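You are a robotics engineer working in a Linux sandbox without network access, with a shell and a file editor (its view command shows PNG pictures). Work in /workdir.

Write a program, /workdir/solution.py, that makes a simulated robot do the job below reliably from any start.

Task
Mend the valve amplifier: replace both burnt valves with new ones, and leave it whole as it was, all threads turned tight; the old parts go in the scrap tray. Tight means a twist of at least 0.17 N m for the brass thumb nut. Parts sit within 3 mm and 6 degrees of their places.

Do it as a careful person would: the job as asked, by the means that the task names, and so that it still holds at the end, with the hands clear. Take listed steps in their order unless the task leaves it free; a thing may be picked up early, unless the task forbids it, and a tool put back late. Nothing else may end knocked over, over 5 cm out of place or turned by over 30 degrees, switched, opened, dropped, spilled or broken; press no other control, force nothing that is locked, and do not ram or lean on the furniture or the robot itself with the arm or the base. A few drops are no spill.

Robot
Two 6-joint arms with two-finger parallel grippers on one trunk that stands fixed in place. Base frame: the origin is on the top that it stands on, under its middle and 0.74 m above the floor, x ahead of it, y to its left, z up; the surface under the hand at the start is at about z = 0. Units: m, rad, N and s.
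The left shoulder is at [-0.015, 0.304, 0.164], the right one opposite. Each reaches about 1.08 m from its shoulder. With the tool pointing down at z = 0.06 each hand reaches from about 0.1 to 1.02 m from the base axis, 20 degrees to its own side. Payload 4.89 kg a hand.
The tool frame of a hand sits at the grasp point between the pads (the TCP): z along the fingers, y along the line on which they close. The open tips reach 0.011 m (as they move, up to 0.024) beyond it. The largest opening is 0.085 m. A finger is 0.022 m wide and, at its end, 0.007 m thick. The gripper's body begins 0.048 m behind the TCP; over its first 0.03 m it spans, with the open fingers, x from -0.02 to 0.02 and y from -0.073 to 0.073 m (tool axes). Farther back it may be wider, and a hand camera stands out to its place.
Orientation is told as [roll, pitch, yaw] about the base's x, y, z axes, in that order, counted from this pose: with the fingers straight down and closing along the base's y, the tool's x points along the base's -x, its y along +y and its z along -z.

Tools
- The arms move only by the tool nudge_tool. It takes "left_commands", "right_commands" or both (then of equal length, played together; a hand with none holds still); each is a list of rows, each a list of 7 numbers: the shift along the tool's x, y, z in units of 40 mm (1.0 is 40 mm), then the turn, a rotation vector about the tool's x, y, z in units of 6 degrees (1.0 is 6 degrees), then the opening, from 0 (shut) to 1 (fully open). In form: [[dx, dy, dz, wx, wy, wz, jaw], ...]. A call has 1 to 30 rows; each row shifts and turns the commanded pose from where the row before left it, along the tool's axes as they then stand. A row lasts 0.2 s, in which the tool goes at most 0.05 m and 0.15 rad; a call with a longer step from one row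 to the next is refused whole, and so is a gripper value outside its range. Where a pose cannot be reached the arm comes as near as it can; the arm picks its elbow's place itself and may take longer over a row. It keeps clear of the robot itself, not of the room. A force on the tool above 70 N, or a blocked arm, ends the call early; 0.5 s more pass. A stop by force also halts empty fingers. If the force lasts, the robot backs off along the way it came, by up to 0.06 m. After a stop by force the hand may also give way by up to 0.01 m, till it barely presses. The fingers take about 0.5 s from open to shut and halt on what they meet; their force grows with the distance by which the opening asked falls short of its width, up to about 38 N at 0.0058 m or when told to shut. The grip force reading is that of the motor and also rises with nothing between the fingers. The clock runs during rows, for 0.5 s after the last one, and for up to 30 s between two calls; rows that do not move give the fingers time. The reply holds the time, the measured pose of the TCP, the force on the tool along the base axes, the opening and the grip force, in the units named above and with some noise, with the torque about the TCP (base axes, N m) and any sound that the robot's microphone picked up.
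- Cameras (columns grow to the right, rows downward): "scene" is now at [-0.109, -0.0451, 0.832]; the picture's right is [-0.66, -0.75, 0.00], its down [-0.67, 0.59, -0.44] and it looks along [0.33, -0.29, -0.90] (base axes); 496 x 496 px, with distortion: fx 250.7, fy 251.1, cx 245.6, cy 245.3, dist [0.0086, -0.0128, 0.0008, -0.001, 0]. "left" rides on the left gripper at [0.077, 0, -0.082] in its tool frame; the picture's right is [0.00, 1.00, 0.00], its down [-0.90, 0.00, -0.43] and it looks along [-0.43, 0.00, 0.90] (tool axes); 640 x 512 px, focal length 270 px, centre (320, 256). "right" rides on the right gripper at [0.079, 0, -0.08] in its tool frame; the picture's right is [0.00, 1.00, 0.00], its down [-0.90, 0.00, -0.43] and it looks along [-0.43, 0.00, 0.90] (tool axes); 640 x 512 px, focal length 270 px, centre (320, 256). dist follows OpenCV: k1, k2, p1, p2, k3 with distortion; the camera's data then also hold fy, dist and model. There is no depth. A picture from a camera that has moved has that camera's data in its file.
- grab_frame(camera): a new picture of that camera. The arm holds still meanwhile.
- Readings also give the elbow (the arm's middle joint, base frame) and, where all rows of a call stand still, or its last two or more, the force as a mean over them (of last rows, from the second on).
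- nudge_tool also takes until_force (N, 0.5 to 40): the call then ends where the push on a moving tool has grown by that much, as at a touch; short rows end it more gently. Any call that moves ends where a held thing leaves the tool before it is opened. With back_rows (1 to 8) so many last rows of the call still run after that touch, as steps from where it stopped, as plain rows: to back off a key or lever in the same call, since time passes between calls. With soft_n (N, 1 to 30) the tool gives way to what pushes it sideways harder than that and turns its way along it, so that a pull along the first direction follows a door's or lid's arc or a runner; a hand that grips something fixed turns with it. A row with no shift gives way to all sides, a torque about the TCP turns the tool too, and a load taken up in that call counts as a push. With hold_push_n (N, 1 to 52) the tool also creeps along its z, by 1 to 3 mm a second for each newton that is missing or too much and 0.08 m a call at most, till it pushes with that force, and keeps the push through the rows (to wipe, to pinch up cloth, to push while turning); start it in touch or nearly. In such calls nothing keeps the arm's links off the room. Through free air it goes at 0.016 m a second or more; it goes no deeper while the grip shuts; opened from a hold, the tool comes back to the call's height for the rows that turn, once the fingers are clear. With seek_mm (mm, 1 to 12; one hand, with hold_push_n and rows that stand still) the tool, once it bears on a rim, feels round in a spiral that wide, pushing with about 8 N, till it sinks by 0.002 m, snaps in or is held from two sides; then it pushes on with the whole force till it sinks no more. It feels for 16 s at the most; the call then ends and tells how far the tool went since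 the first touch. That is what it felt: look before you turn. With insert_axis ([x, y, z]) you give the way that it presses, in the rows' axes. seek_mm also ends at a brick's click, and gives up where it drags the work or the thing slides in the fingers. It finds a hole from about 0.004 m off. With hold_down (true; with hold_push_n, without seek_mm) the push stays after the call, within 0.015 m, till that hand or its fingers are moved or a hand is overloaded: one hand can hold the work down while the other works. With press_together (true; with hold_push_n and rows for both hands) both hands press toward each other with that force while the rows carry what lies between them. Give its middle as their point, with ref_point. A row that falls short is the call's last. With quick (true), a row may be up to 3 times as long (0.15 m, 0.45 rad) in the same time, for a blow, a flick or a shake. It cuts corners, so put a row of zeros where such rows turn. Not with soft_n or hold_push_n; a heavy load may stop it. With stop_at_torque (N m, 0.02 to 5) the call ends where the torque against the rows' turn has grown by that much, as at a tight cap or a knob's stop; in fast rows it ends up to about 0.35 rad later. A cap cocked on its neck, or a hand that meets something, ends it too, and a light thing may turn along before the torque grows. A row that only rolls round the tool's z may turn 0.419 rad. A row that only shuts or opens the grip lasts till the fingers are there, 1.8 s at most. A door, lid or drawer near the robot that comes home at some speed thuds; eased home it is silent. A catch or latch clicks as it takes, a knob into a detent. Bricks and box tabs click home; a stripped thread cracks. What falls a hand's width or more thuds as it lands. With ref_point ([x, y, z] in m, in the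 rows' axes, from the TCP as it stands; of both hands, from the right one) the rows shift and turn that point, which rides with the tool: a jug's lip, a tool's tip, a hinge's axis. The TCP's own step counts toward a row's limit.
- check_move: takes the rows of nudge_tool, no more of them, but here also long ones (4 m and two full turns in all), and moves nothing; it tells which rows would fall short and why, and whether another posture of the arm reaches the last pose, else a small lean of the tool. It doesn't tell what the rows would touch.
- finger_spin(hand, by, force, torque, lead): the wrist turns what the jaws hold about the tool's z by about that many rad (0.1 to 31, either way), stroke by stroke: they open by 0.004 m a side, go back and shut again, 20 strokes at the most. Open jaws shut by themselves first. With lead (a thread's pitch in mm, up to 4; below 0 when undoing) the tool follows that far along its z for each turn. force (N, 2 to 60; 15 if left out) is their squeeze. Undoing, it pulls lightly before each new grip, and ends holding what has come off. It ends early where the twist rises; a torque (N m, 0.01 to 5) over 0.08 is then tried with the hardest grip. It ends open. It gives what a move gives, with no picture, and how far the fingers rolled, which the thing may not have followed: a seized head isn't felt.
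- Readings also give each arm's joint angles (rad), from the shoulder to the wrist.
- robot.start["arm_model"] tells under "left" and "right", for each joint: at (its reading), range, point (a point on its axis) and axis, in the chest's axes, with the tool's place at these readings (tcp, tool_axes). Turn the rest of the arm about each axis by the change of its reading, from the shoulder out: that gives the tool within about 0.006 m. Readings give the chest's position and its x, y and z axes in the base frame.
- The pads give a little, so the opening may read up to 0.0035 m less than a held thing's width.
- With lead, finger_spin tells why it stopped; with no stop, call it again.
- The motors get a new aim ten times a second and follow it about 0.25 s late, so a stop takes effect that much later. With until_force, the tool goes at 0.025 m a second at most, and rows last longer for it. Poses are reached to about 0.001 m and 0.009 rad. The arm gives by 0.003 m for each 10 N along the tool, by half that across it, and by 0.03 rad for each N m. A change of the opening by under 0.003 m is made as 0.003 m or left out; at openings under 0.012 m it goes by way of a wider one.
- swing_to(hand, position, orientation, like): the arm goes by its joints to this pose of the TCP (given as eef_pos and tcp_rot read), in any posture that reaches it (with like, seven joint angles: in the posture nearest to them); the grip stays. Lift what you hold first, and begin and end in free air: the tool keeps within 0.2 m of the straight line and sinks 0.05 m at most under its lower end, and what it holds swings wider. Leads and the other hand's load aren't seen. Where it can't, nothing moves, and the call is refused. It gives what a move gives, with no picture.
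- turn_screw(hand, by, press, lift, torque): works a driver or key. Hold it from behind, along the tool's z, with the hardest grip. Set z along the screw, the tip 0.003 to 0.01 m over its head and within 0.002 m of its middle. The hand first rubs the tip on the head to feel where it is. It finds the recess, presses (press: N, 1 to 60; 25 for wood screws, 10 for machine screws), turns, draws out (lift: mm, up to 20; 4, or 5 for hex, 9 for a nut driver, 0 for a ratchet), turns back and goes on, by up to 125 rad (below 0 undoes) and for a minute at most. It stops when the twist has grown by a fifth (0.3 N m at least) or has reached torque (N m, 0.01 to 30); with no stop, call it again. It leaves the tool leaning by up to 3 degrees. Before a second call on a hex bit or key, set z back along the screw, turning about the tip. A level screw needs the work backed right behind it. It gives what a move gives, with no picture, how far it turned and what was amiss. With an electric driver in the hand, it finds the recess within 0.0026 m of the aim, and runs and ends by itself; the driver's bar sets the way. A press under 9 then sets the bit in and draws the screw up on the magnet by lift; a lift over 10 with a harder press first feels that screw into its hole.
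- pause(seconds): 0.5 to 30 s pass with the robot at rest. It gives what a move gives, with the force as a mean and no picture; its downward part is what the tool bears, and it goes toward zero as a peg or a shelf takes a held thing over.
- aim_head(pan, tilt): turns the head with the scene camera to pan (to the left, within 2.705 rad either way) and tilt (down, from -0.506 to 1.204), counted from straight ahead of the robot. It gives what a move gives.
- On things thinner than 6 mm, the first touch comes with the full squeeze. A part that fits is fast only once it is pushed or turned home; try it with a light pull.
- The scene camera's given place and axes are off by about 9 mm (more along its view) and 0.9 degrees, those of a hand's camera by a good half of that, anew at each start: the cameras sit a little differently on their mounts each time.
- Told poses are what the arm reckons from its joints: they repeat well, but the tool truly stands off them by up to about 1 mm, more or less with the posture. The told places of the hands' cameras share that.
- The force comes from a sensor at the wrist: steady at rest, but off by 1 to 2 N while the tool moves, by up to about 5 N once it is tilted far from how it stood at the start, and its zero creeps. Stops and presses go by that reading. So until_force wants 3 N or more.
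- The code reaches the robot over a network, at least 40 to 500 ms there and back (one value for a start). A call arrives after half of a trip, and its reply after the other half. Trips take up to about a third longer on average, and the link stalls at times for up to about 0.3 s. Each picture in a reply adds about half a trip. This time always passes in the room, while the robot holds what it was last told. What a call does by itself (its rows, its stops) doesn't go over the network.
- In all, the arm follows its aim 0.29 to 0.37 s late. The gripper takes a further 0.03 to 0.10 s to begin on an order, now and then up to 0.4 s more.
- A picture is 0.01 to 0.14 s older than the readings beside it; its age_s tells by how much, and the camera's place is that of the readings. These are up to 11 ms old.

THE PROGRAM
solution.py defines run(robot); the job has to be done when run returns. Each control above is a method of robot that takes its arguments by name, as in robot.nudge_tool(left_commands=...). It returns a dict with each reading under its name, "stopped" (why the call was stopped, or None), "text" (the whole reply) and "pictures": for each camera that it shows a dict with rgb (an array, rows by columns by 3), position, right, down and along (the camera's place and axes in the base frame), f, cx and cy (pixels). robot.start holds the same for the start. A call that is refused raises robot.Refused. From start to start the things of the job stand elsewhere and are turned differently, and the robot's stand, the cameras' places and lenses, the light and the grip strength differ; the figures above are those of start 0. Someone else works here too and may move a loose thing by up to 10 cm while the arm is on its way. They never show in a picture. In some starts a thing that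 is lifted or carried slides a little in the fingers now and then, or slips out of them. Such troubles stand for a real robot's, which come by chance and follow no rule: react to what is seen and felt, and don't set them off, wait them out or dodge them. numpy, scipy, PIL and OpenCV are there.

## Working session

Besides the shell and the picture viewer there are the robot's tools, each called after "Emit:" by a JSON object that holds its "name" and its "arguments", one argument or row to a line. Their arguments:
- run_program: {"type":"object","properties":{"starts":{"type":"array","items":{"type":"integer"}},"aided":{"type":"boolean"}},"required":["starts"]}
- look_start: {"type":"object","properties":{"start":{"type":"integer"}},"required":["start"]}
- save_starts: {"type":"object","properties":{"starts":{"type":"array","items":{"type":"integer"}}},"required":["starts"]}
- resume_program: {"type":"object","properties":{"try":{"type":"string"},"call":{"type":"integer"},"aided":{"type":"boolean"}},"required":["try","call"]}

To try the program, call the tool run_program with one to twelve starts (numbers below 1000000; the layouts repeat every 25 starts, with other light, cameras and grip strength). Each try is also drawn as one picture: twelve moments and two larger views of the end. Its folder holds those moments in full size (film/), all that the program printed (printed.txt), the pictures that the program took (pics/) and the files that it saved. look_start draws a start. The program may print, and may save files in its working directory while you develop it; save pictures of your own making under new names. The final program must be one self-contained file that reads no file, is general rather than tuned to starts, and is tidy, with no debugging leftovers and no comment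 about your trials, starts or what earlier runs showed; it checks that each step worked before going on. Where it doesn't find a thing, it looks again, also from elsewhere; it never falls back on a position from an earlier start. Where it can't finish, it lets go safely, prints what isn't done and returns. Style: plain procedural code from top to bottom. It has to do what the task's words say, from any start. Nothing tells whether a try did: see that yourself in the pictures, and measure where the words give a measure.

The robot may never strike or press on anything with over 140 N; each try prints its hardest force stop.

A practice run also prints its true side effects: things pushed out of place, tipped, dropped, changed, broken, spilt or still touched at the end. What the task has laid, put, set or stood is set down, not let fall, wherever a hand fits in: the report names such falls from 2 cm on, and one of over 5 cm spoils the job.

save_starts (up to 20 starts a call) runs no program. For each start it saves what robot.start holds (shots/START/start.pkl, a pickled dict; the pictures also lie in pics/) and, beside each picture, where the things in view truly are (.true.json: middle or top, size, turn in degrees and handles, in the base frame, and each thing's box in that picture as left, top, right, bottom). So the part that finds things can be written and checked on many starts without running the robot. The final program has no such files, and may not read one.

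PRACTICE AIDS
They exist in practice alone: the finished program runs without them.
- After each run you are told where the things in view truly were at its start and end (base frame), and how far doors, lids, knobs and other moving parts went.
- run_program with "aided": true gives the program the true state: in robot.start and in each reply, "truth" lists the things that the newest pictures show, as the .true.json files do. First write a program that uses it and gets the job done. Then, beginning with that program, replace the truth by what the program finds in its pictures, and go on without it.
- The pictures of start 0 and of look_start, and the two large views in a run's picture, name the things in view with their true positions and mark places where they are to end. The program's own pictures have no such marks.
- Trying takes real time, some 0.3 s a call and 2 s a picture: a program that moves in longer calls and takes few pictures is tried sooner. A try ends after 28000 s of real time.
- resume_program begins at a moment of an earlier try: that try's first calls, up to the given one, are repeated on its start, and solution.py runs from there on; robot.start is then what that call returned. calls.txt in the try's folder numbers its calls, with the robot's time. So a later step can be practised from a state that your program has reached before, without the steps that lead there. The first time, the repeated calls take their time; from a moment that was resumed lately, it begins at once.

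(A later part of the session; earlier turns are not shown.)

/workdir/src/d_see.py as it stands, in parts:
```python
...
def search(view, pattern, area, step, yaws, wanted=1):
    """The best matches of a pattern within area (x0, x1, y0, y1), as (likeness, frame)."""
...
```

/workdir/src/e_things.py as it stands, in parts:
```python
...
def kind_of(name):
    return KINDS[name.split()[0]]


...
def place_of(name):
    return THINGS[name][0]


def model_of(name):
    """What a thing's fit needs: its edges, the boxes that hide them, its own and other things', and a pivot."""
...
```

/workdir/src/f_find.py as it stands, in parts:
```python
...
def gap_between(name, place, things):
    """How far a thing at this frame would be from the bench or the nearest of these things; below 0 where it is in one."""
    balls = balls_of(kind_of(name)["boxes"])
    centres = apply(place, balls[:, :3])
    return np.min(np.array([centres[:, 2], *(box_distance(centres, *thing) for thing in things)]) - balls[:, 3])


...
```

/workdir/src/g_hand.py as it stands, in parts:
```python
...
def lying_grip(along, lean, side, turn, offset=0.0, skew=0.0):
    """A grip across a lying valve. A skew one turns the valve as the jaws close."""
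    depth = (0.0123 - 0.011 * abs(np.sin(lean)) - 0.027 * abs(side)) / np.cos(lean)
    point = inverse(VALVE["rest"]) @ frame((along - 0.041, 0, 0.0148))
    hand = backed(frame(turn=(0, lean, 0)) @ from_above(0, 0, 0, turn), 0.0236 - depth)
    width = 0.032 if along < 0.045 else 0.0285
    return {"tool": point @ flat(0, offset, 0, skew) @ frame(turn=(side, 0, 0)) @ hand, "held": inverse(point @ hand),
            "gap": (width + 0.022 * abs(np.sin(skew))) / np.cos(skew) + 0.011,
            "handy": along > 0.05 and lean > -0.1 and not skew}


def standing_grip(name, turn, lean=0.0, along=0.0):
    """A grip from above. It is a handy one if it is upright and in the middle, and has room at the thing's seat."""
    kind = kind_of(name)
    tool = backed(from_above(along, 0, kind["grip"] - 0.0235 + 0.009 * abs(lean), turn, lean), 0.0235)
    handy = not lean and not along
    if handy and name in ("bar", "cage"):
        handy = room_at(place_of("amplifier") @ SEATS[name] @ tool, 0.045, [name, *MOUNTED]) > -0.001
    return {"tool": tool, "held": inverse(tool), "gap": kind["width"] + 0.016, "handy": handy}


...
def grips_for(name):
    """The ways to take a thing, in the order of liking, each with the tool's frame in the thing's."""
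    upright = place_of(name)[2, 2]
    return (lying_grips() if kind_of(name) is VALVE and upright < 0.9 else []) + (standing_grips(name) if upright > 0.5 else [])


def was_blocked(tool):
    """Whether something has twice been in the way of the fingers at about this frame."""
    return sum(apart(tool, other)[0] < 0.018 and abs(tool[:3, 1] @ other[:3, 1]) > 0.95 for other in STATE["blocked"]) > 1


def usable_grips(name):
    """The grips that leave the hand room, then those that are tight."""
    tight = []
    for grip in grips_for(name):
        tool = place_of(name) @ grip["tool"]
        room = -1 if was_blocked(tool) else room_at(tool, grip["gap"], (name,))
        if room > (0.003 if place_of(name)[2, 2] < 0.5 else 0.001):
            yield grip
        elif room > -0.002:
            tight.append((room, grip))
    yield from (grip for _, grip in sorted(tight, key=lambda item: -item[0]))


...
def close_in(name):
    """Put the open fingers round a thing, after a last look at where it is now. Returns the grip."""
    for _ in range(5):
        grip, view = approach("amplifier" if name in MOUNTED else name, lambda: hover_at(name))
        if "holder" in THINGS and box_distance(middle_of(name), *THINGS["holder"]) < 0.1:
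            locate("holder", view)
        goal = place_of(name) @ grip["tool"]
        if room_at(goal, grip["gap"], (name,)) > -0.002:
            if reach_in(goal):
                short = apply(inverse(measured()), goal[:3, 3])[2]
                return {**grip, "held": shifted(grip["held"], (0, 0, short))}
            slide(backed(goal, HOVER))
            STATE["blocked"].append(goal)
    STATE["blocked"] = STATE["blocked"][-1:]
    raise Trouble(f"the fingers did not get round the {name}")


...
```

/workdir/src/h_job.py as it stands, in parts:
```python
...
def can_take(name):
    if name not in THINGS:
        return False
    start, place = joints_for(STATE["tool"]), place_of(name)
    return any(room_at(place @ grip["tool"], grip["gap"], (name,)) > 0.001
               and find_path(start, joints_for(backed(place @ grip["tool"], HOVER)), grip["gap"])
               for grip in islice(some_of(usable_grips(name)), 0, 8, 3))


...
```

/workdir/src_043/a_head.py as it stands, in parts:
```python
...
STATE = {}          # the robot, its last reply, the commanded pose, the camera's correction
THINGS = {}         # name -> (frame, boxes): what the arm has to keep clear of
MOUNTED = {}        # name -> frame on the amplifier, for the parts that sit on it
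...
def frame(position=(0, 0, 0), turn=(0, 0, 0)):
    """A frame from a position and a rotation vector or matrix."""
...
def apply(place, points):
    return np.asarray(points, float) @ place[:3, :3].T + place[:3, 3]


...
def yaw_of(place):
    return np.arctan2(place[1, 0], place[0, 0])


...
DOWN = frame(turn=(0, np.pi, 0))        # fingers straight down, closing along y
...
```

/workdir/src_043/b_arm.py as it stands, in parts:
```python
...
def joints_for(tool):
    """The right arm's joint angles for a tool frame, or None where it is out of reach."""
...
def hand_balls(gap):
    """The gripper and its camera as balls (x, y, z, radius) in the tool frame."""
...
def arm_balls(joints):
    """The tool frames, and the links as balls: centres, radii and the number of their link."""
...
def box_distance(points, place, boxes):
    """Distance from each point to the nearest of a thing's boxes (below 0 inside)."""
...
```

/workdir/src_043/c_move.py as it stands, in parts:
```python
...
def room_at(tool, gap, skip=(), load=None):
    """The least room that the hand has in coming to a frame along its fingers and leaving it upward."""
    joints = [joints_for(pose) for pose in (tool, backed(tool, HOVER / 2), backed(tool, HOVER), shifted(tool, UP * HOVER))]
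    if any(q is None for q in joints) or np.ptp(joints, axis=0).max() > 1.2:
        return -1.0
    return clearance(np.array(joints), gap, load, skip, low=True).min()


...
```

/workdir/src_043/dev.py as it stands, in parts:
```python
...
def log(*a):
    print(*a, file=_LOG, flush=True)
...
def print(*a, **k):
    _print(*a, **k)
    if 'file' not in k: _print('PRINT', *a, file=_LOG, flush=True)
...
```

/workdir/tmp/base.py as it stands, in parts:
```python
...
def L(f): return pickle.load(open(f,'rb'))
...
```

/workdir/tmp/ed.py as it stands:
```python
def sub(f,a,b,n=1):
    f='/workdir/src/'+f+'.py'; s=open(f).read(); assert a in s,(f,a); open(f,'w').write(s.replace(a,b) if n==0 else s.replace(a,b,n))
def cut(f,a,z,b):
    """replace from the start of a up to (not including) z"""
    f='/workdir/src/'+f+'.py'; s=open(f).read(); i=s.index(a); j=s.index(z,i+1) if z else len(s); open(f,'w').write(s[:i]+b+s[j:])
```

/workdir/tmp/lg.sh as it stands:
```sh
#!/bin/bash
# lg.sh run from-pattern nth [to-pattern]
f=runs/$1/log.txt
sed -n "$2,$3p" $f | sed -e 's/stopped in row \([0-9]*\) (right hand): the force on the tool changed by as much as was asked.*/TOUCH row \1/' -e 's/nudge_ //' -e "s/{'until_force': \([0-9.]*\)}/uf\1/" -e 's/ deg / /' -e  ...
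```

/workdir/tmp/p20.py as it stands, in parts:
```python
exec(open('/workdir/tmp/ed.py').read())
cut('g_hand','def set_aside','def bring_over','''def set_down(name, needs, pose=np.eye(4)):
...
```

View /workdir/tmp/a.png

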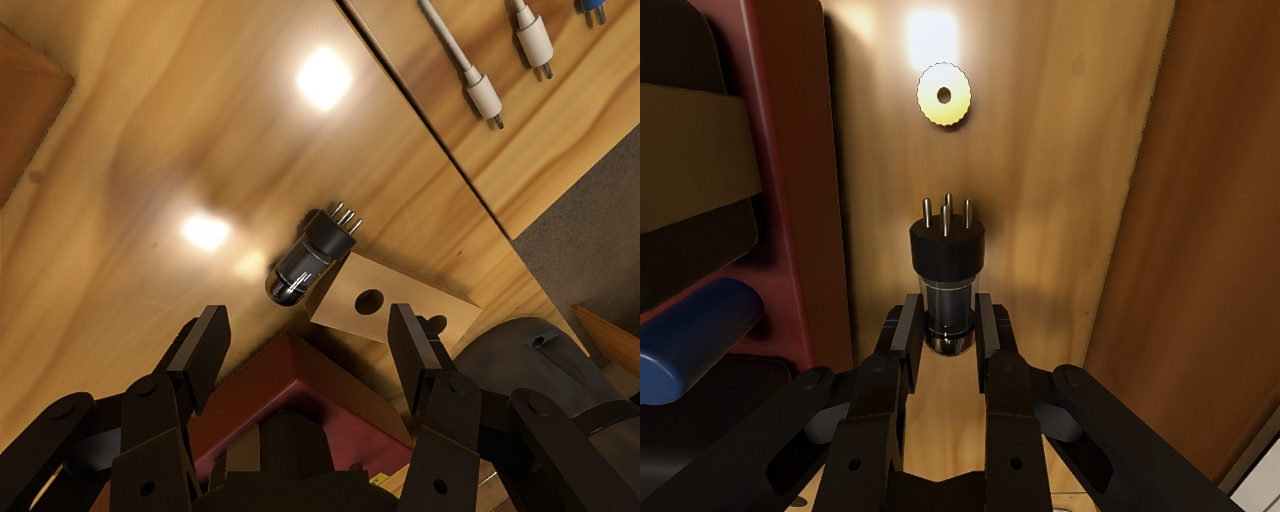

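```bash
cd /workdir && cat tmp/t62.py | head -30; cat > tmp/t63.py <<'E'
exec(open('/workdir/tmp/base.py').read())
def load(f):
    d=L(f); THINGS.clear(); THINGS.update(d['THINGS']); MOUNTED.clear(); MOUNTED.update(d['MOUNTED']); STATE.update(d['STATE']); STATE.update(d['maps'])
load('runs/047_start60/s226.pkl')
tool=frame([0.3434,-0.3931,0.0308],Rotation.from_euler('xyz',[0.22,0,2.328]).as_matrix())@DOWN
print(place_of('holder')[:3,3],np.degrees(yaw_of(place_of('holder'))),place_of('spare 1')[:3,3])
for gap in (0.072,0.06,0.05,0.04,0.03):
    h=hand_balls(gap); p=apply(tool,h[:,:3])
    print(gap,{n:round(float((box_distance(p,*THINGS[n])-h[:,3]).min()),4) for n in ('holder','spare 1','amplifier')}, (p[:,2]-h[:,3]).min())
_,arm,r,link=arm_balls(joints_for(tool))
print('arm-holder',(box_distance(arm[0],*THINGS['holder'])-r).min())
E
python3 tmp/t63.py; grep -n "holder" runs/047_start60/log.txt | cut -c1-150 | head -20; python3 - <<'E'
import pickle,glob,numpy as np
for f in sorted(glob.glob('/workdir/runs/047_start60/v*pkl')):
    d=pickle.load(open(f,'rb'))
    h=[t for t in d['truth'] if 'holder' in t['name']]
    if h: print(f[-14:],h[0].get('centre'),h[0].get('yaw'),d['where'])
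E
```

```text
exec(open('/workdir/tmp/base.py').read())
def load(p):
    d=L(p); THINGS.clear(); MOUNTED.clear(); THINGS.update(d['THINGS']); MOUNTED.update(d['MOUNTED']); STATE.update(d['STATE']); STATE.update(d['maps'])
for p in sys.argv[1:]:
    load(p); THINGS.pop('nut 1',None); MOUNTED.pop('nut 1',None)
    sp=free_spots('nut 1')[::8]; leans=(.7,.55,.4,0,-.87,-.95,-1.02,-1.17)
    R=np.array([[room_at(s@from_above(0,0,.0125,0,l)@frame((.003,0,-.022)),.045) for l in leans] for s in sp])
    print(p,len(sp),(R>.002).sum(0),R.max(0).round(3),'pairs',[int(((R[:,a]>.002)&(R[:,b]>.002)).sum()) for a,b in ((0,4),(1,6),(2,7))])
[ 0.2521 -0.4065  0.    ] -75.69689353747515 [ 0.3442 -0.4395  0.0173]
0.072 {'holder': 0.0032, 'spare 1': 0.0068, 'amplifier': 0.0397} 0.007754410695363593
0.06 {'holder': -0.0014, 'spare 1': 0.0017, 'amplifier': 0.0397} 0.005768912993119761
0.05 {'holder': -0.0046, 'spare 1': -0.0022, 'amplifier': 0.0397} 0.00476958893382759
0.04 {'holder': -0.0072, 'spare 1': -0.0062, 'amplifier': 0.0397} 0.004290872152080825
0.03 {'holder': -0.0054, 'spare 1': -0.0101, 'amplifier': 0.0397} 0.004288134351721214
arm-holder 0.05413966554206799
43:     matches holder [(0.83, [0.296, 0.231])]
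44:     matches holder [(0.83, [0.298, 0.226])]
45:     matches holder []
46:     matches holder [(0.75, [0.394, 0.143])]
47:     matches holder [(0.67, [0.43, 0.148])]
59:     matches holder [(0.85, [0.251, -0.407])]
60:     matches holder [(0.78, [0.255, -0.39])]
61:     matches holder [(0.96, [0.254, -0.41])]
62:     matches holder [(0.94, [0.251, -0.41])]
63:     matches holder [(0.85, [0.253, -0.41])]
295:     matches holder [(0.79, [0.255, -0.388]), (0.78, [0.25, -0.427])]
v004_right.pkl [0.252, -0.405, 0.011] -76.0 find_amplifier/calibrate/look
v005_right.pkl [0.252, -0.405, 0.011] -76.0 find_amplifier/calibrate/look
v006_right.pkl [0.252, -0.405, 0.011] -76.0 find_amplifier/calibrate/look
v007_right.pkl [0.252, -0.405, 0.011] -76.0 find_amplifier/calibrate/look
v010_right.pkl [0.252, -0.405, 0.011] -76.0 clear_way_to_spares/survey/views_of/look
v011_right.pkl [0.252, -0.405, 0.011] -76.0 clear_way_to_spares/survey/views_of/look
v012_right.pkl [0.252, -0.405, 0.011] -76.0 clear_way_to_spares/find_spares/views_of/look
v013_right.pkl [0.252, -0.405, 0.011] -76.0 clear_way_to_spares/find_spares/views_of/look
v014_right.pkl [0.252, -0.405, 0.011] -76.0 undo_nut/unscrew/close_in/approach/look
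v015_right.pkl [0.252, -0.405, 0.011] -76.0 undo_nut/set_aside/set_down/look
v016_right.pkl [0.252, -0.405, 0.011] -76.0 undo_nut/unscrew/close_in/approach/look
v017_right.pkl [0.252, -0.405, 0.011] -76.0 undo_nut/set_aside/set_down/look
v018_right.pkl [0.252, -0.405, 0.011] -76.0 set_aside/take/close_in/approach/look
v019_right.pkl [0.252, -0.405, 0.011] -76.0 set_aside/set_down/look
v020_right.pkl [0.252, -0.405, 0.011] -76.0 set_aside/take/close_in/approach/look
v022_right.pkl [0.252, -0.405, 0.011] -76.0 burnt_valves/views_of/look
v023_right.pkl [0.252, -0.405, 0.011] -76.0 scrap/take/close_in/approach/look
v026_right.pkl [0.252, -0.405, 0.011] -76.0 scrap/take/close_in/approach/look
v029_right.pkl [0.252, -0.405, 0.011] -76.0 plug_in/fetch/take/close_in/approach/look
v033_right.pkl [0.252, -0.405, 0.011] -76.0 plug_in/push_home/line_up/approach/look
v034_right.pkl [0.252, -0.405, 0.011] -76.0 plug_in/fetch/take/close_in/approach/look
v035_right.pkl [0.263, -0.441, 0.011] -46.0 plug_in/fetch/set_aside/set_down/look
v036_right.pkl [0.263, -0.441, 0.011] -46.0 plug_in/fetch/take/close_in/approach/look
v037_right.pkl [0.263, -0.441, 0.011] -46.0 plug_in/fetch/take/close_in/approach/look
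v041_right.pkl [0.263, -0.441, 0.011] -46.0 plug_in/push_home/line_up/approach/look
v047_right.pkl [0.263, -0.441, 0.011] -46.0 refit/seat_on/line_up/approach/look
v048_right.pkl [0.263, -0.441, 0.011] -46.0 refit/seat_on/look
v049_right.pkl [0.263, -0.441, 0.011] -46.0 refit/fetch/take/close_in/approach/look
v050_right.pkl [0.263, -0.441, 0.011] -46.0 refit/seat_on/line_up/approach/look
v051_right.pkl [0.263, -0.441, 0.011] -46.0 refit/seat_on/look
v053_right.pkl [0.263, -0.441, 0.011] -46.0 tighten_nut/seat_on/line_up/approach/look
v054_right.pkl [0.263, -0.441, 0.011] -46.0 tighten_nut/seat_on/look
v055_right.pkl [0.263, -0.441, 0.011] -46.0 tighten_nut/fetch/take/close_in/approach/look
v056_right.pkl [0.263, -0.441, 0.011] -46.0 tighten_nut/seat_on/line_up/approach/look
v057_right.pkl [0.263, -0.441, 0.011] -46.0 tighten_nut/seat_on/look
```

```bash
cd /workdir && cat > tmp/p21.py <<'E'
exec(open('/workdir/tmp/ed.py').read())
sub('g_hand','''def usable_grips(name):
    """The grips that leave the hand room, then those that are tight."""
    tight = []
    for grip in grips_for(name):
        tool = place_of(name) @ grip["tool"]
        room = -1 if was_blocked(tool) else room_at(tool, grip["gap"], (name,))
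''','''def room_in_taking(name, grip):
    """The least room that the hand has in coming to a thing and in closing on it."""
    gaps = np.arange(grip["gap"], kind_of(name)["width"] + 0.005, -0.016)
    return min(room_at(place_of(name) @ grip["tool"], gap, (name,)) for gap in gaps)


def usable_grips(name):
    """The grips that leave the hand room, then those that are tight."""
    tight = []
    for grip in grips_for(name):
        room = -1 if was_blocked(place_of(name) @ grip["tool"]) else room_in_taking(name, grip)
''')
sub('g_hand','''        if room_at(goal, grip["gap"], (name,)) > -0.002:''','''        if room_in_taking(name, grip) > -0.002:''')
sub('h_job','''    return any(room_at(place @ grip["tool"], grip["gap"], (name,)) > 0.001
''','''    return any(room_in_taking(name, grip) > 0.001
''')
E
python3 tmp/p21.py; cat >> tmp/t63.py <<'E'
t=time.time()
for g in islice(usable_grips('spare 1'),12):
    T=place_of('spare 1')@g['tool']; print(round(g['gap'],3),g['handy'],round(room_in_taking('spare 1',g),4),T[:3,3],T[:3,2],T[:3,1])
print(time.time()-t)
E
python3 tmp/t63.py | tail -13
```

```text
0.071 False 0.0043 [ 0.3457 -0.415   0.0316] [-0.1605 -0.15   -0.9756] [-0.7087 -0.6705  0.2197]
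0.071 False 0.0036 [ 0.342  -0.4103  0.0337] [ 0.0497 -0.358  -0.9324] [-0.7087 -0.6705  0.2197]
0.067 False 0.0048 [ 0.3515 -0.3746  0.0338] [-0.4638 -0.307  -0.8311] [-0.7808  0.5848  0.2197]
0.071 False 0.0026 [ 0.3524 -0.3906  0.0338] [-0.4638 -0.307  -0.8311] [-0.7808  0.5848  0.2197]
0.071 False 0.0014 [ 0.3457 -0.415   0.0316] [-0.1605 -0.15   -0.9756] [ 0.7087  0.6705 -0.2197]
0.067 False 0.0011 [ 0.3479 -0.3794  0.0337] [-0.3458 -0.1117 -0.9316] [ 0.7808 -0.5848 -0.2197]
0.067 False 0.0011 [ 0.3479 -0.3794  0.0337] [-0.3458 -0.1117 -0.9316] [-0.7808  0.5848  0.2197]
0.04 True 0.0009 [ 0.3479 -0.3681  0.0338] [-0.1868 -0.3542 -0.9163] [-0.9739 -0.056   0.2201]
0.04 True 0.0009 [ 0.3479 -0.3681  0.0338] [-0.1868 -0.3542 -0.9163] [ 0.9739  0.056  -0.2201]
0.04 True 0.0007 [ 0.348  -0.3693  0.0338] [-0.1574 -0.5326 -0.8316] [ 0.9739  0.056  -0.2201]
0.04 True 0.0007 [ 0.348  -0.3693  0.0338] [-0.1574 -0.5326 -0.8316] [-0.9739 -0.056   0.2201]
0.051 False 0.0003 [ 0.349  -0.3718  0.0338] [-0.3524 -0.4299 -0.8313] [-0.9188  0.3278  0.22  ]
6.109729051589966
```

```bash
cd /workdir && cat > tmp/p22.py <<'E'
exec(open('/workdir/tmp/ed.py').read())
cut('g_hand','def room_in_taking','def usable_grips','''def room_in_taking(name, grip):
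    """The least room that the hand has in coming to a thing and closing on it, and the thing where a skew grip turns it."""
    tool = place_of(name) @ grip["tool"]
    room = room_at(tool, grip["gap"], (name,))
    if grip["skew"] and room > -0.002:
        room = min(room, room_at(tool, (grip["gap"] + 0.03) / 2, (name,)), room_at(tool, 0.033, (name,)),
                   gap_between(name, tool @ grip["held"], model_of(name)["others"]) + 0.008)
    return room


''')
sub('g_hand','''            "handy": along > 0.05 and lean > -0.1 and not skew}''','''            "skew": skew, "handy": along > 0.05 and lean > -0.1 and not skew}''')
sub('g_hand','''"gap": kind["width"] + 0.016, "handy": handy}''','''"gap": kind["width"] + 0.016, "skew": 0, "handy": handy}''')
E
python3 tmp/p22.py; python3 tmp/t63.py | tail -13; sed -n '/^def lying_grip(/,/^def standing_grip(/p' src/g_hand.py | head -3 >/dev/null; bash tmp/lg.sh 047_start62 108 114 200;  bash tmp/lg.sh 047_start64 100 108 200; bash tmp/lg.sh 047_start64 604 611 200
```

```text
0.071 False 0.002 [ 0.3524 -0.3906  0.0338] [-0.4638 -0.307  -0.8311] [-0.7808  0.5848  0.2197]
0.04 True 0.0009 [ 0.3479 -0.3681  0.0338] [-0.1868 -0.3542 -0.9163] [-0.9739 -0.056   0.2201]
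0.04 True 0.0009 [ 0.3479 -0.3681  0.0338] [-0.1868 -0.3542 -0.9163] [ 0.9739  0.056  -0.2201]
0.04 True 0.0007 [ 0.348  -0.3693  0.0338] [-0.1574 -0.5326 -0.8316] [ 0.9739  0.056  -0.2201]
0.04 True 0.0007 [ 0.348  -0.3693  0.0338] [-0.1574 -0.5326 -0.8316] [-0.9739 -0.056   0.2201]
0.071 False 0.0005 [ 0.3536 -0.4106  0.0338] [-0.4638 -0.307  -0.8311] [-0.7808  0.5848  0.2197]
0.04 True -0.0002 [ 0.3483 -0.3741  0.0338] [-0.1868 -0.3542 -0.9163] [ 0.9739  0.056  -0.2201]
0.04 True -0.0002 [ 0.3483 -0.3741  0.0338] [-0.1868 -0.3542 -0.9163] [-0.9739 -0.056   0.2201]
0.04 True -0.0004 [ 0.3483 -0.3752  0.0338] [-0.1574 -0.5326 -0.8316] [-0.9739 -0.056   0.2201]
0.04 True -0.0004 [ 0.3483 -0.3752  0.0338] [-0.1574 -0.5326 -0.8316] [ 0.9739  0.056  -0.2201]
0.04 True -0.0008 [ 0.348  -0.3724  0.0329] [-0.2087 -0.1616 -0.9645] [ 0.9739  0.056  -0.2201]
0.04 True -0.0008 [ 0.348  -0.3724  0.0329] [-0.2087 -0.1616 -0.9645] [-0.9739 -0.056   0.2201]
3.951260805130005
81 undo_nut/unscrew/spin finger 0 {'hand': 'right', 'by': -31.0, 'lead': -1.0} t=216.9 r p=[0.3052, -0.0918, 0.1899] rpy=[0.012, -0.007, -3.098] F=[-0.8, -0.5, 0.3] gap=0.0374 {'fingers rolled': -15.0
82 undo_nut/unscrew/spin finger 0 {'hand': 'right', 'by': -31.0, 'lead': -1.0} t=292.8 r p=[0.3049, -0.092, 0.1922] rpy=[0.005, -0.002, -3.105] F=[-1.0, -0.7, -0.6] gap=0.0374 {'fingers rolled': -15.7
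83 undo_nut/unscrew/spin finger 0 {'hand': 'right', 'by': -31.0, 'lead': -1.0} t=338.2 r p=[0.3041, -0.0919, 0.1987] rpy=[-0.002, 0.004, -3.11] F=[-0.8, -0.3, -0.2] gap=0.0248 it has come off its thre
84 undo_nut/unscrew/rise/slide 6 t=340.4 r p=[0.3039, -0.092, 0.2283] rpy=[-0.002, 0.002, -3.11] F=[-0.5, -0.8, -0.4] gap=0.0248 
86 undo_nut/set_aside/set_down/carry/travel 30 t=348.4 r p=[0.2054, -0.0666, 0.2014] rpy=[0.0, 0.0, -0.595] F=[-0.8, -0.3, 0.1] gap=0.0 stopped in row 30 (right hand): the held thing left the tool; th
PRINT 86 undo_nut/set_aside/set_down/carry/travel heard thud
PRINT undo_nut: a move through the air fell short (stopped in row 30 (right hand): the held thing left the tool; the commanded pose is now the measured one)
70 undo_nut/unscrew/spin finger 0 {'hand': 'right', 'by': -31.0, 'lead': -1.0} t=287.3 r p=[0.3289, -0.4558, 0.1983] rpy=[0.005, -0.016, 2.054] F=[-0.2, -0.1, -1.2] gap=0.0248 it has come off its thre
71 undo_nut/unscrew/rise/slide 6 t=289.2 r p=[0.3285, -0.4556, 0.228] rpy=[0.005, -0.016, 2.054] F=[0.1, -0.2, -1.4] gap=0.0248 
73 undo_nut/set_aside/set_down/carry/travel 19 t=294.5 r p=[0.4201, -0.352, 0.0667] rpy=[-0.003, -0.003, 0.005] F=[-0.8, 0.0, 0.0] gap=0.0248 
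75 undo_nut/set_aside/set_down/look PICTURE v017
 fit undo_nut/set_aside/set_down/measure_held share 1.00 n 34 [-0.2 0.4 -1. ] [0. 0. 0.] at [ 0.4199 -0.3518 0.0388] 0.4
76 undo_nut/set_aside/set_down/lower/rise/slide 7 uf6 t=297.2 r p=[0.4202, -0.3523, 0.0511] rpy=[-0.004, -0.002, 0.007] F=[0.1, 0.0, 0.3] gap=0.0 stopped in row 4 (right hand): the held thing left the
PRINT undo_nut: the nut 0 has slipped out of the fingers
== RECOVER
428 tighten_nut/fetch/take/close_in/reach_in/slide 1 t=1255.7 r p=[0.4287, -0.2819, 0.0873] rpy=[-0.002, 0.0, 0.262] F=[0.8, 0.5, -0.5] gap=0.0412 
429 tighten_nut/fetch/take/close_in/reach_in/slide 13 uf6 t=1259.1 r p=[0.4294, -0.2819, 0.0273] rpy=[0.0, 0.0, 0.262] F=[1.2, 0.8, -0.2] gap=0.0412 
430 tighten_nut/fetch/take/set_jaws 1 t=1260.2 r p=[0.4294, -0.2818, 0.0274] rpy=[0.0, 0.0, 0.262] F=[1.2, 1.1, 0.1] gap=0.0248 
431 tighten_nut/fetch/take/rise/slide 7 t=1262.3 r p=[0.4289, -0.2817, 0.0477] rpy=[-0.002, 0.0, 0.262] F=[1.2, 0.4, -1.5] gap=0.0248 
432 tighten_nut/fetch/take/rise/slide 3 t=1263.6 r p=[0.4286, -0.2819, 0.0776] rpy=[0.0, 0.0, 0.262] F=[1.5, 0.6, -1.3] gap=0.0248 
434 tighten_nut/seat_on/line_up/approach/bring_over/carry/travel 15 t=1265.1 r p=[0.4349, -0.3168, 0.1485] rpy=[0.007, 0.0, 0.147] F=[1.2, 0.5, -0.5] gap=0.0 stopped in row 4 (right hand): the held th
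PRINT tighten_nut: a move through the air fell short (stopped in row 4 (right hand): the held thing left the tool; the commanded pose is now the measured one)
== RECOVER
```

```bash
cd /workdir && python3 - <<'E'
import glob,re
n=0
for f in sorted(glob.glob('runs/*/log.txt')):
    L=open(f).read().split('\n'); last=None; takes=0
    for i,l in enumerate(L):
        m=re.search(r't=([\d.]+) ([rl]) p=\[([^\]]*)\].* gap=([\d.]+)',l)
        if not m: continue
        t=float(m.group(1)); p=[float(x) for x in m.group(3).split(',')]
        if re.search(r'(take|take_back|turn_over)/set_jaws|come off its',l) and float(m.group(4))<0.035: last=(t,p); takes+=1
        if 'left the tool' in l and last:
            print(f[5:17],takes,l.split()[1][-60:],'dt %.1f'%(t-last[0]),'dz %.3f'%(p[2]-last[1][2]),'dxy %.3f'%((p[0]-last[1][0])**2+(p[1]-last[1][1])**2)**.5, 'z',p[2])
    if 'mended' in '\n'.join(L[-4:]) and takes>=10: n+=1
print(n,'full runs')
E
```

```text
018_start0/l 4 set_aside/take/rise/slide dt 3.7 dz 0.050 dxy 0.002 z 0.2193
024_start1/l 9 plug_in/take/rise/slide dt 3.9 dz 0.056 dxy 0.001 z 0.0922
028_start32/ 9 plug_in/fetch/set_aside/look dt 8.6 dz 0.040 dxy 0.165 z 0.0737
029_start27/ 14 tighten_nut/fetch/take/rise/slide dt 3.8 dz 0.050 dxy 0.000 z 0.077
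029_start29/ 13 refit/fetch/take/rise/slide dt 2.3 dz 0.020 dxy 0.000 z 0.1508
029_start30/ 2 undo_nut/set_aside/carry/travel dt 6.0 dz -0.008 dxy 0.120 z 0.1881
046_start29/ 1 take/set_jaws dt 0.0 dz 0.000 dxy 0.000 z 0.1067
047_start60/ 12 refit/fetch/take/rise/slide dt 4.0 dz 0.051 dxy 0.000 z 0.0767
047_start62/ 1 undo_nut/set_aside/set_down/carry/travel dt 10.2 dz 0.003 dxy 0.102 z 0.2014
047_start64/ 1 undo_nut/set_aside/set_down/lower/rise/slide dt 9.9 dz -0.147 dxy 0.138 z 0.0511
047_start64/ 15 tighten_nut/seat_on/line_up/approach/bring_over/carry/travel dt 4.9 dz 0.121 dxy 0.035 z 0.1485
19 full runs
```

```bash
cd /workdir && cat tmp/inj.py tmp/r4.py tmp/r6.py; grep -n "plug_in\|^==" runs/047_start55/log.txt | grep -v "fit \|/look nudge" | sed -n 12,62p | cut -c1-150
```

```text
# ---------------------------------------------------------------- DEV: resume + injected slip
import re, glob
def restore(robot, path):
    d = pickle.load(open(path, 'rb')); THINGS.update(d['THINGS']); MOUNTED.update(d['MOUNTED']); STATE.update(d['STATE']); STATE.update(d['maps'])
    STATE.update({'robot': robot, 'reply': robot.start, 'bench views': []})
def resumed(robot, run='029_start29'):
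    """restore the state of the picture call that was resumed"""
    best = None; t = 0
    for l in open(f'/workdir/runs/{run}/log.txt'):
        m = re.search(r' t=([\d.]+) ', l)
        if m: t = float(m[1])
        if ' PICTURE ' in l and (best is None or abs(t - robot.start['clock']) < best[0]): best = (abs(t - robot.start['clock']), int(l.split()[0]))
    restore(Spy(robot), f'/workdir/runs/{run}/s{best[1]:03d}.pkl'); play([STATE['tool']])
    return best[1]
def drop(rng, off, tilt):
    held = STATE['tool'] @ STATE['held']['grip']; g = float(reading('finger_gap'))
    slide(frame(held[:3, 3] + [*rng.uniform(-off, off, 2), 0], Rotation.from_rotvec(rng.uniform(-tilt, tilt, 3)).as_matrix() @ held[:3, :3]) @ inverse(STATE['held']['grip']), 0.01, until_force=5)
    play([STATE['tool']] * 3, g + 0.014); rise(0.04); set_jaws(0); log('INJECTED')
def tell(word):
    for t in STATE.get('truth') or []:
        if word in t['name'] and 'centre' in t and not any(w in t['name'] for w in ('ampl', 'holder')) and (word != 'valve' or t['name'].endswith('valve') and (t['tilt'] > 1 or abs(t['centre'][2] - .099) > .002)):
            _print('   true', t['name'], apply(inverse(place_of('amplifier')), t['centre']).round(3), round(wrapped(t['yaw'] - np.degrees(yaw_of(place_of('amplifier'))), 360)), t['tilt'])
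def inject(n, rng):
    """returns the word for the truth, the step and its arguments"""
    if n in (381, 411): drop(rng, .008, .3); return 'nut', tighten_nut, (holding(),)
    if n in (69, 88): drop(rng, .008, .5); return 'nut', undo_nut, (holding(),)
    if n == 360: drop(rng, .004, .04); return 'cage', refit, ('cage', .13, .0165)
    if n == 106: drop(rng, .004, .2); return 'cage', set_aside, ('cage', .13)
    if n == 96: take('cage', rng.uniform(.04, .13)); drop(rng, .002, .02); return 'cage', set_aside, ('cage', .13)
    if n == 323: drop(rng, .004, .08); return 'bar', refit, ('bar', .06, .029)
    if n == 114: take('bar', .05); drop(rng, .004, .08); return 'bar', set_aside, ('bar', .05)
    if n in (136, 156): name = 'valve 0' if n == 136 else 'valve 2'; take(name, rng.uniform(.04, .07)); drop(rng, .008, .25); return 'valve', scrap, (name,)
    if n in (246, 300):
        socket = 'valve 0' if n == 246 else 'valve 2'; name = holding()
        seat = min((rolled(SEATS[socket], turn) for turn in (0, np.pi)), key=lambda seat: wrist_turn(tool_for(place_of("amplifier") @ seat)))
        slide(tool_for(shifted(place_of('amplifier') @ seat, UP * .09))); slide(tool_for(shifted(place_of('amplifier') @ seat, UP * rng.uniform(.022, .06))))
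        drop(rng, .008, .25); return "valve", plug_in, (name, socket)
def report(name):
    word = {'spare': 'valve'}.get(name.split()[0], name.split()[0]); amp = place_of('amplifier')
    c = apply(place_of(name), (0, 0, {'valve': .0405, 'nut': .0065, 'bar': .006, 'cage': .062}[word]))
    T = [t for t in STATE.get('truth') or [] if t['name'].endswith(word) and 'centre' in t and not (word == 'valve' and abs(t['centre'][2] - .099) < .0015 and t['tilt'] < 2)]
    if not T: return print('no truth; est', c)
    t = min(T, key=lambda t: np.linalg.norm(c - t['centre']))
    print(f'v{_N[1]}', name, 'true', (apply(inverse(amp), t['centre']) * 1e3).round().astype(int), 'tilt', t['tilt'], 'err', ((c - t['centre']) * 1e3).round().astype(int), 'tilt', round(np.degrees(np.arccos(min(place_of(name)[2, 2], 1)))))
def again(name, seat, rng):
    """bring the held thing over the amplifier or the bench and drop it"""
    kind = kind_of(name); amp = place_of('amplifier')
    for _ in range(40):
        if kind is VALVE and is_crosswise():
            pose = amp @ flat(rng.uniform(-.1, .1), rng.uniform(.0, .06), rng.uniform(.09, .13), rng.uniform(-3.1, 3.1)) @ VALVE['rest']
            if carry(pose): return drop(rng, .003, .1)
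        elif kind is VALVE:
            hold(name, inverse(from_above(0, 0, VALVE['grip']))); pose = amp @ rolled(seat, rng.choice([0, np.pi]))
            if carry(shifted(pose, UP * .09)):
                slide(tool_for(shifted(pose, UP * rng.uniform(.03, .07))), until_force=6); return drop(rng, .008, rng.choice([.1, .25, .4]))
        else:
            h, off, tilt = {'nut': (rng.uniform(.03, .05), .008, .3), 'bar': (rng.uniform(.04, .06), .003, .04), 'cage': (.13, .002, .02)}[name.split()[0]]
            if carry(shifted(amp @ rolled(seat, rng.uniform(-3, 3) if kind is NUT else 0), UP * h)): return drop(rng, off, tilt)
    raise Trouble('no drop place')
def run(robot):
    n = resumed(robot); seed = int(time.time()) % 10000; rng = np.random.default_rng(seed)
    word, step, what = inject(n, rng); name = what[0]
    STATE['tool'] = measured(); note_fall(name, 'right'); STATE['held'] = None; rise(0.05)
    pickle.dump((n, seed, name), open('case.pkl', 'wb'))
    for v in islice(views_of(middle_of(name), .2 + .05), 3): pass
    _print('case', n, seed, name); tell(word)
def run(robot):
    n = resumed(robot); seed = int(time.time()) % 10000; rng = np.random.default_rng(seed); STATE['pins known'] = True; STATE['scrap'] = STATE['scrap'][:, :2]
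    name, seat, height, step, what = {136: ('valve 0', 'valve 0', .125, scrap, ()), 156: ('valve 2', 'valve 2', .125, scrap, ()), 246: ('spare 0', 'valve 0', .125, plug_in, ('valve 0',)),
        300: ('spare 1', 'valve 2', .125, plug_in, ('valve 2',)), 114: ('bar', 'bar', .06, set_aside, (.05,)), 323: ('bar', 'bar', .06, refit, (.06, .029)), 96: ('cage', 'cage', .13, refit, (.13, .0165)),
        88: ('nut 1', 'nut 1', .05, tighten_nut, ())}[n]
    try:
        for k in range(4):
            attempt(take, name, height); again(name, SEATS[seat], rng)
            try: recover()
            finally: report(name)
        attempt(step, name, *what); print('done')
    except Trouble as e: print('FAILED', e)
179:== burnt_valves () cpu 42
186:== scrap ('valve 0',) cpu 42
214:== scrap ('valve 2',) cpu 44
241:== plug_in ('spare 0', 'valve 0') cpu 46
242:183 plug_in/fetch/take/close_in/approach/hover_at/travel nudge_ 30  t=713.0 r p=[0.439, -0.6222, 0.2216] rpy=[-0.358, 0.054, -1.787] F=[0.3, 0.2, 
243:184 plug_in/fetch/take/close_in/approach/hover_at/travel nudge_ 21  t=718.0 r p=[0.2529, -0.9078, 0.0925] rpy=[0.004, 0.152, 2.803] F=[0.1, 0.9, -
245:186 plug_in/fetch/take/close_in/approach/look PICTURE v032
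254:187 plug_in/fetch/take/close_in/reach_in/slide nudge_ 1  t=721.5 r p=[0.2527, -0.9065, 0.087] rpy=[0.004, 0.152, 2.779] F=[0.3, 0.7, -0.9] gap=0.0
255:188 plug_in/fetch/take/close_in/reach_in/slide nudge_ 13 {'until_force': 6} t=724.9 r p=[0.2612, -0.9102, 0.0285] rpy=[0.004, 0.152, 2.779] F=[0.3
256:189 plug_in/fetch/take/set_jaws nudge_ 1  t=726.1 r p=[0.2613, -0.9101, 0.0283] rpy=[0.0, 0.148, 2.777] F=[0.3, 0.4, -0.8] gap=0.0275  
257:190 plug_in/fetch/take/rise/slide nudge_ 7  t=728.4 r p=[0.2616, -0.9104, 0.0478] rpy=[0.0, 0.148, 2.777] F=[-0.1, 1.0, -1.4] gap=0.0275  
258:191 plug_in/fetch/take/rise/slide nudge_ 4  t=730.0 r p=[0.2615, -0.9099, 0.0881] rpy=[0.0, 0.147, 2.777] F=[-0.2, 0.8, -1.2] gap=0.0275  
259:193 plug_in/bring_left_arm/place_left_arm/travel nudge_ 29  t=736.8 r p=[0.2989, -0.3002, 0.3606] rpy=[0.003, -0.002, 0.0] F=[-0.3, 0.8, -1.7] gap
260:194 plug_in/bring_left_arm/place_left_arm/swing_left nudge_ 29  t=743.4 l p=[0.286, 0.0377, 0.3602] rpy=[1.572, 0.0, -2.571] F=[0.0, -0.8, -0.4] g
261:195 plug_in/hand_over/slide_left nudge_ 1  t=744.4 l p=[0.2872, 0.0375, 0.36] rpy=[1.572, -0.002, -2.571] F=[-0.1, -0.7, -0.3] gap=0.0506  
262:197 plug_in/hand_over/carry/travel nudge_ 23  t=750.1 r p=[0.305, -0.0677, 0.3709] rpy=[-0.634, 0.084, -2.632] F=[-0.2, -0.5, -1.5] gap=0.0275  
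264:199 plug_in/hand_over/look PICTURE v033
266:200 plug_in/hand_over/settle/slide nudge_ 1 {'until_force': 6} t=752.8 r p=[0.3077, -0.0684, 0.3734] rpy=[-0.629, 0.048, -2.618] F=[-0.6, -1.0, -1
267:201 plug_in/hand_over/slide_left nudge_ 4  t=754.4 l p=[0.3292, -0.0303, 0.3596] rpy=[1.572, -0.002, -2.571] F=[-1.1, -0.5, 0.1] gap=0.0506  
268:202 plug_in/hand_over nudge_ 2  t=755.6 l p=[0.3301, -0.0298, 0.3604] rpy=[1.569, 0.0, -2.576] F=[-4.1, 0.1, 2.1] gap=0.0317  
269:203 plug_in/hand_over/release/set_jaws nudge_ 1  t=757.2 r p=[0.3086, -0.0684, 0.372] rpy=[-0.63, 0.049, -2.62] F=[-0.3, -0.7, -0.7] gap=0.0448  
270:204 plug_in/hand_over/release/slide nudge_ 6  t=759.3 r p=[0.3245, -0.1026, 0.4255] rpy=[-0.63, 0.049, -2.62] F=[-0.6, -1.0, -1.1] gap=0.0448  
271:205 plug_in/hand_over/slide nudge_ 2  t=760.5 r p=[0.3374, -0.129, 0.4655] rpy=[-0.63, 0.049, -2.622] F=[-0.6, -0.5, -1.1] gap=0.0448  
272:206 plug_in/take_back/see_pins/slide_left nudge_ 12  t=763.7 l p=[0.3305, -0.0297, 0.36] rpy=[1.574, 1.334, -2.564] F=[-0.6, -1.0, -0.6] gap=0.031
273:208 plug_in/take_back/see_pins/travel nudge_ 14  t=767.6 r p=[0.3859, -0.0986, 0.3961] rpy=[-0.243, -0.002, -0.995] F=[0.1, 0.1, -1.3] gap=0.0448 
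275:210 plug_in/take_back/see_pins/look PICTURE v034
277:211 plug_in/take_back/slide_left nudge_ 25  t=775.0 l p=[0.3305, -0.0294, 0.3595] rpy=[2.346, -1.567, 2.936] F=[-0.8, -1.1, -0.2] gap=0.0317  
278:213 plug_in/take_back/travel nudge_ 30  t=782.1 r p=[0.3732, -0.226, 0.5036] rpy=[0.019, -0.019, 2.677] F=[0.9, 0.8, -0.7] gap=0.0448  
279:214 plug_in/take_back/travel nudge_ 10  t=784.9 r p=[0.3377, -0.0397, 0.4572] rpy=[0.004, 0.0, 2.927] F=[0.2, 0.4, -1.1] gap=0.0448  
281:216 plug_in/take_back/look PICTURE v035
283:217 plug_in/take_back/reach_in/slide nudge_ 1  t=787.6 r p=[0.3368, -0.0403, 0.4525] rpy=[-0.005, -0.007, 2.918] F=[0.1, -0.1, -0.7] gap=0.0448  
284:218 plug_in/take_back/reach_in/slide nudge_ 9 {'until_force': 6} t=790.2 r p=[0.3368, -0.04, 0.4104] rpy=[-0.005, -0.009, 2.927] F=[0.7, 0.5, -0.4
285:219 plug_in/take_back/set_jaws nudge_ 1  t=792.1 r p=[0.3369, -0.0399, 0.4106] rpy=[-0.005, -0.007, 2.929] F=[0.7, 0.4, 0.0] gap=0.0272  
286:220 plug_in/take_back nudge_ 2  t=793.3 l p=[0.3308, -0.0302, 0.3605] rpy=[-0.827, -1.567, -0.171] F=[-0.5, -0.7, -0.4] gap=0.0499  
287:221 plug_in/take_back/slide_left nudge_ 5  t=795.2 l p=[0.2861, 0.0373, 0.3603] rpy=[-1.006, -1.569, 0.005] F=[-0.5, -1.3, -0.8] gap=0.0499  
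288:223 plug_in/push_home/line_up/approach/bring_over/carry/travel nudge_ 30  t=802.2 r p=[0.2419, -0.5714, 0.2252] rpy=[0.002, -0.004, -0.483] F=[0.5
289:224 plug_in/push_home/line_up/approach/bring_over/carry/travel nudge_ 1  t=803.2 r p=[0.2314, -0.5765, 0.2177] rpy=[0.002, -0.005, -0.586] F=[0.8,
291:226 plug_in/push_home/line_up/approach/look PICTURE v036
296:227 plug_in/push_home/slide nudge_ 2  t=806.3 r p=[0.2058, -0.5977, 0.2192] rpy=[0.005, -0.016, -0.595] F=[0.3, 0.2, -0.5] gap=0.0272  
297:228 plug_in/push_home/settle/slide nudge_ 14 {'until_force': 6} t=810.0 r p=[0.2053, -0.5975, 0.1504] rpy=[0.005, -0.016, -0.585] F=[0.1, 0.4, -0.
298:229 plug_in/push_home/rise/slide nudge_ 28 {'until_force': 26} t=816.4 r p=[0.2062, -0.5985, 0.1284] rpy=[0.0, -0.014, -0.578] F=[0.4, 2.3, 22.3] 
299:230 plug_in/mount/release/set_jaws nudge_ 1  t=818.0 r p=[0.2063, -0.5984, 0.1284] rpy=[0.0, -0.014, -0.576] F=[0.4, 0.4, -0.8] gap=0.0451  
300:231 plug_in/mount/release/slide nudge_ 6  t=820.0 r p=[0.2054, -0.5969, 0.1845] rpy=[0.007, -0.018, -0.583] F=[0.2, -0.1, -0.8] gap=0.0451  
301:== plug_in ('spare 1', 'valve 2') cpu 49
302:233 plug_in/fold_left_arm/place_left_arm/travel nudge_ 13  t=823.6 r p=[0.3018, -0.3008, 0.3577] rpy=[0.0, 0.0, -0.005] F=[0.3, 0.2, -1.4] gap=0.0
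303:234 plug_in/fold_left_arm/place_left_arm/swing_left nudge_ 23  t=829.1 l p=[0.2061, 0.1568, 0.7008] rpy=[-0.002, -0.005, -0.599] F=[0.7, 0.7, 0.0]
304:236 plug_in/fetch/take/close_in/approach/hover_at/travel nudge_ 22  t=834.7 r p=[0.4071, -0.8203, 0.0904] rpy=[-0.005, 0.147, 1.437] F=[0.2, 0.8, 
306:238 plug_in/fetch/take/close_in/approach/look PICTURE v037
315:239 plug_in/fetch/take/close_in/reach_in/slide nudge_ 1  t=838.3 r p=[0.4076, -0.8192, 0.0851] rpy=[0.002, 0.153, 1.456] F=[0.0, 0.3, -0.4] gap=0.
316:240 plug_in/fetch/take/close_in/reach_in/slide nudge_ 12 {'until_force': 6} t=841.5 r p=[0.407, -0.8276, 0.0267] rpy=[0.002, 0.153, 1.456] F=[0.5,
317:241 plug_in/fetch/take/set_jaws nudge_ 1  t=842.7 r p=[0.407, -0.8276, 0.0267] rpy=[0.001, 0.153, 1.447] F=[0.6, 0.4, -0.5] gap=0.0272  
```

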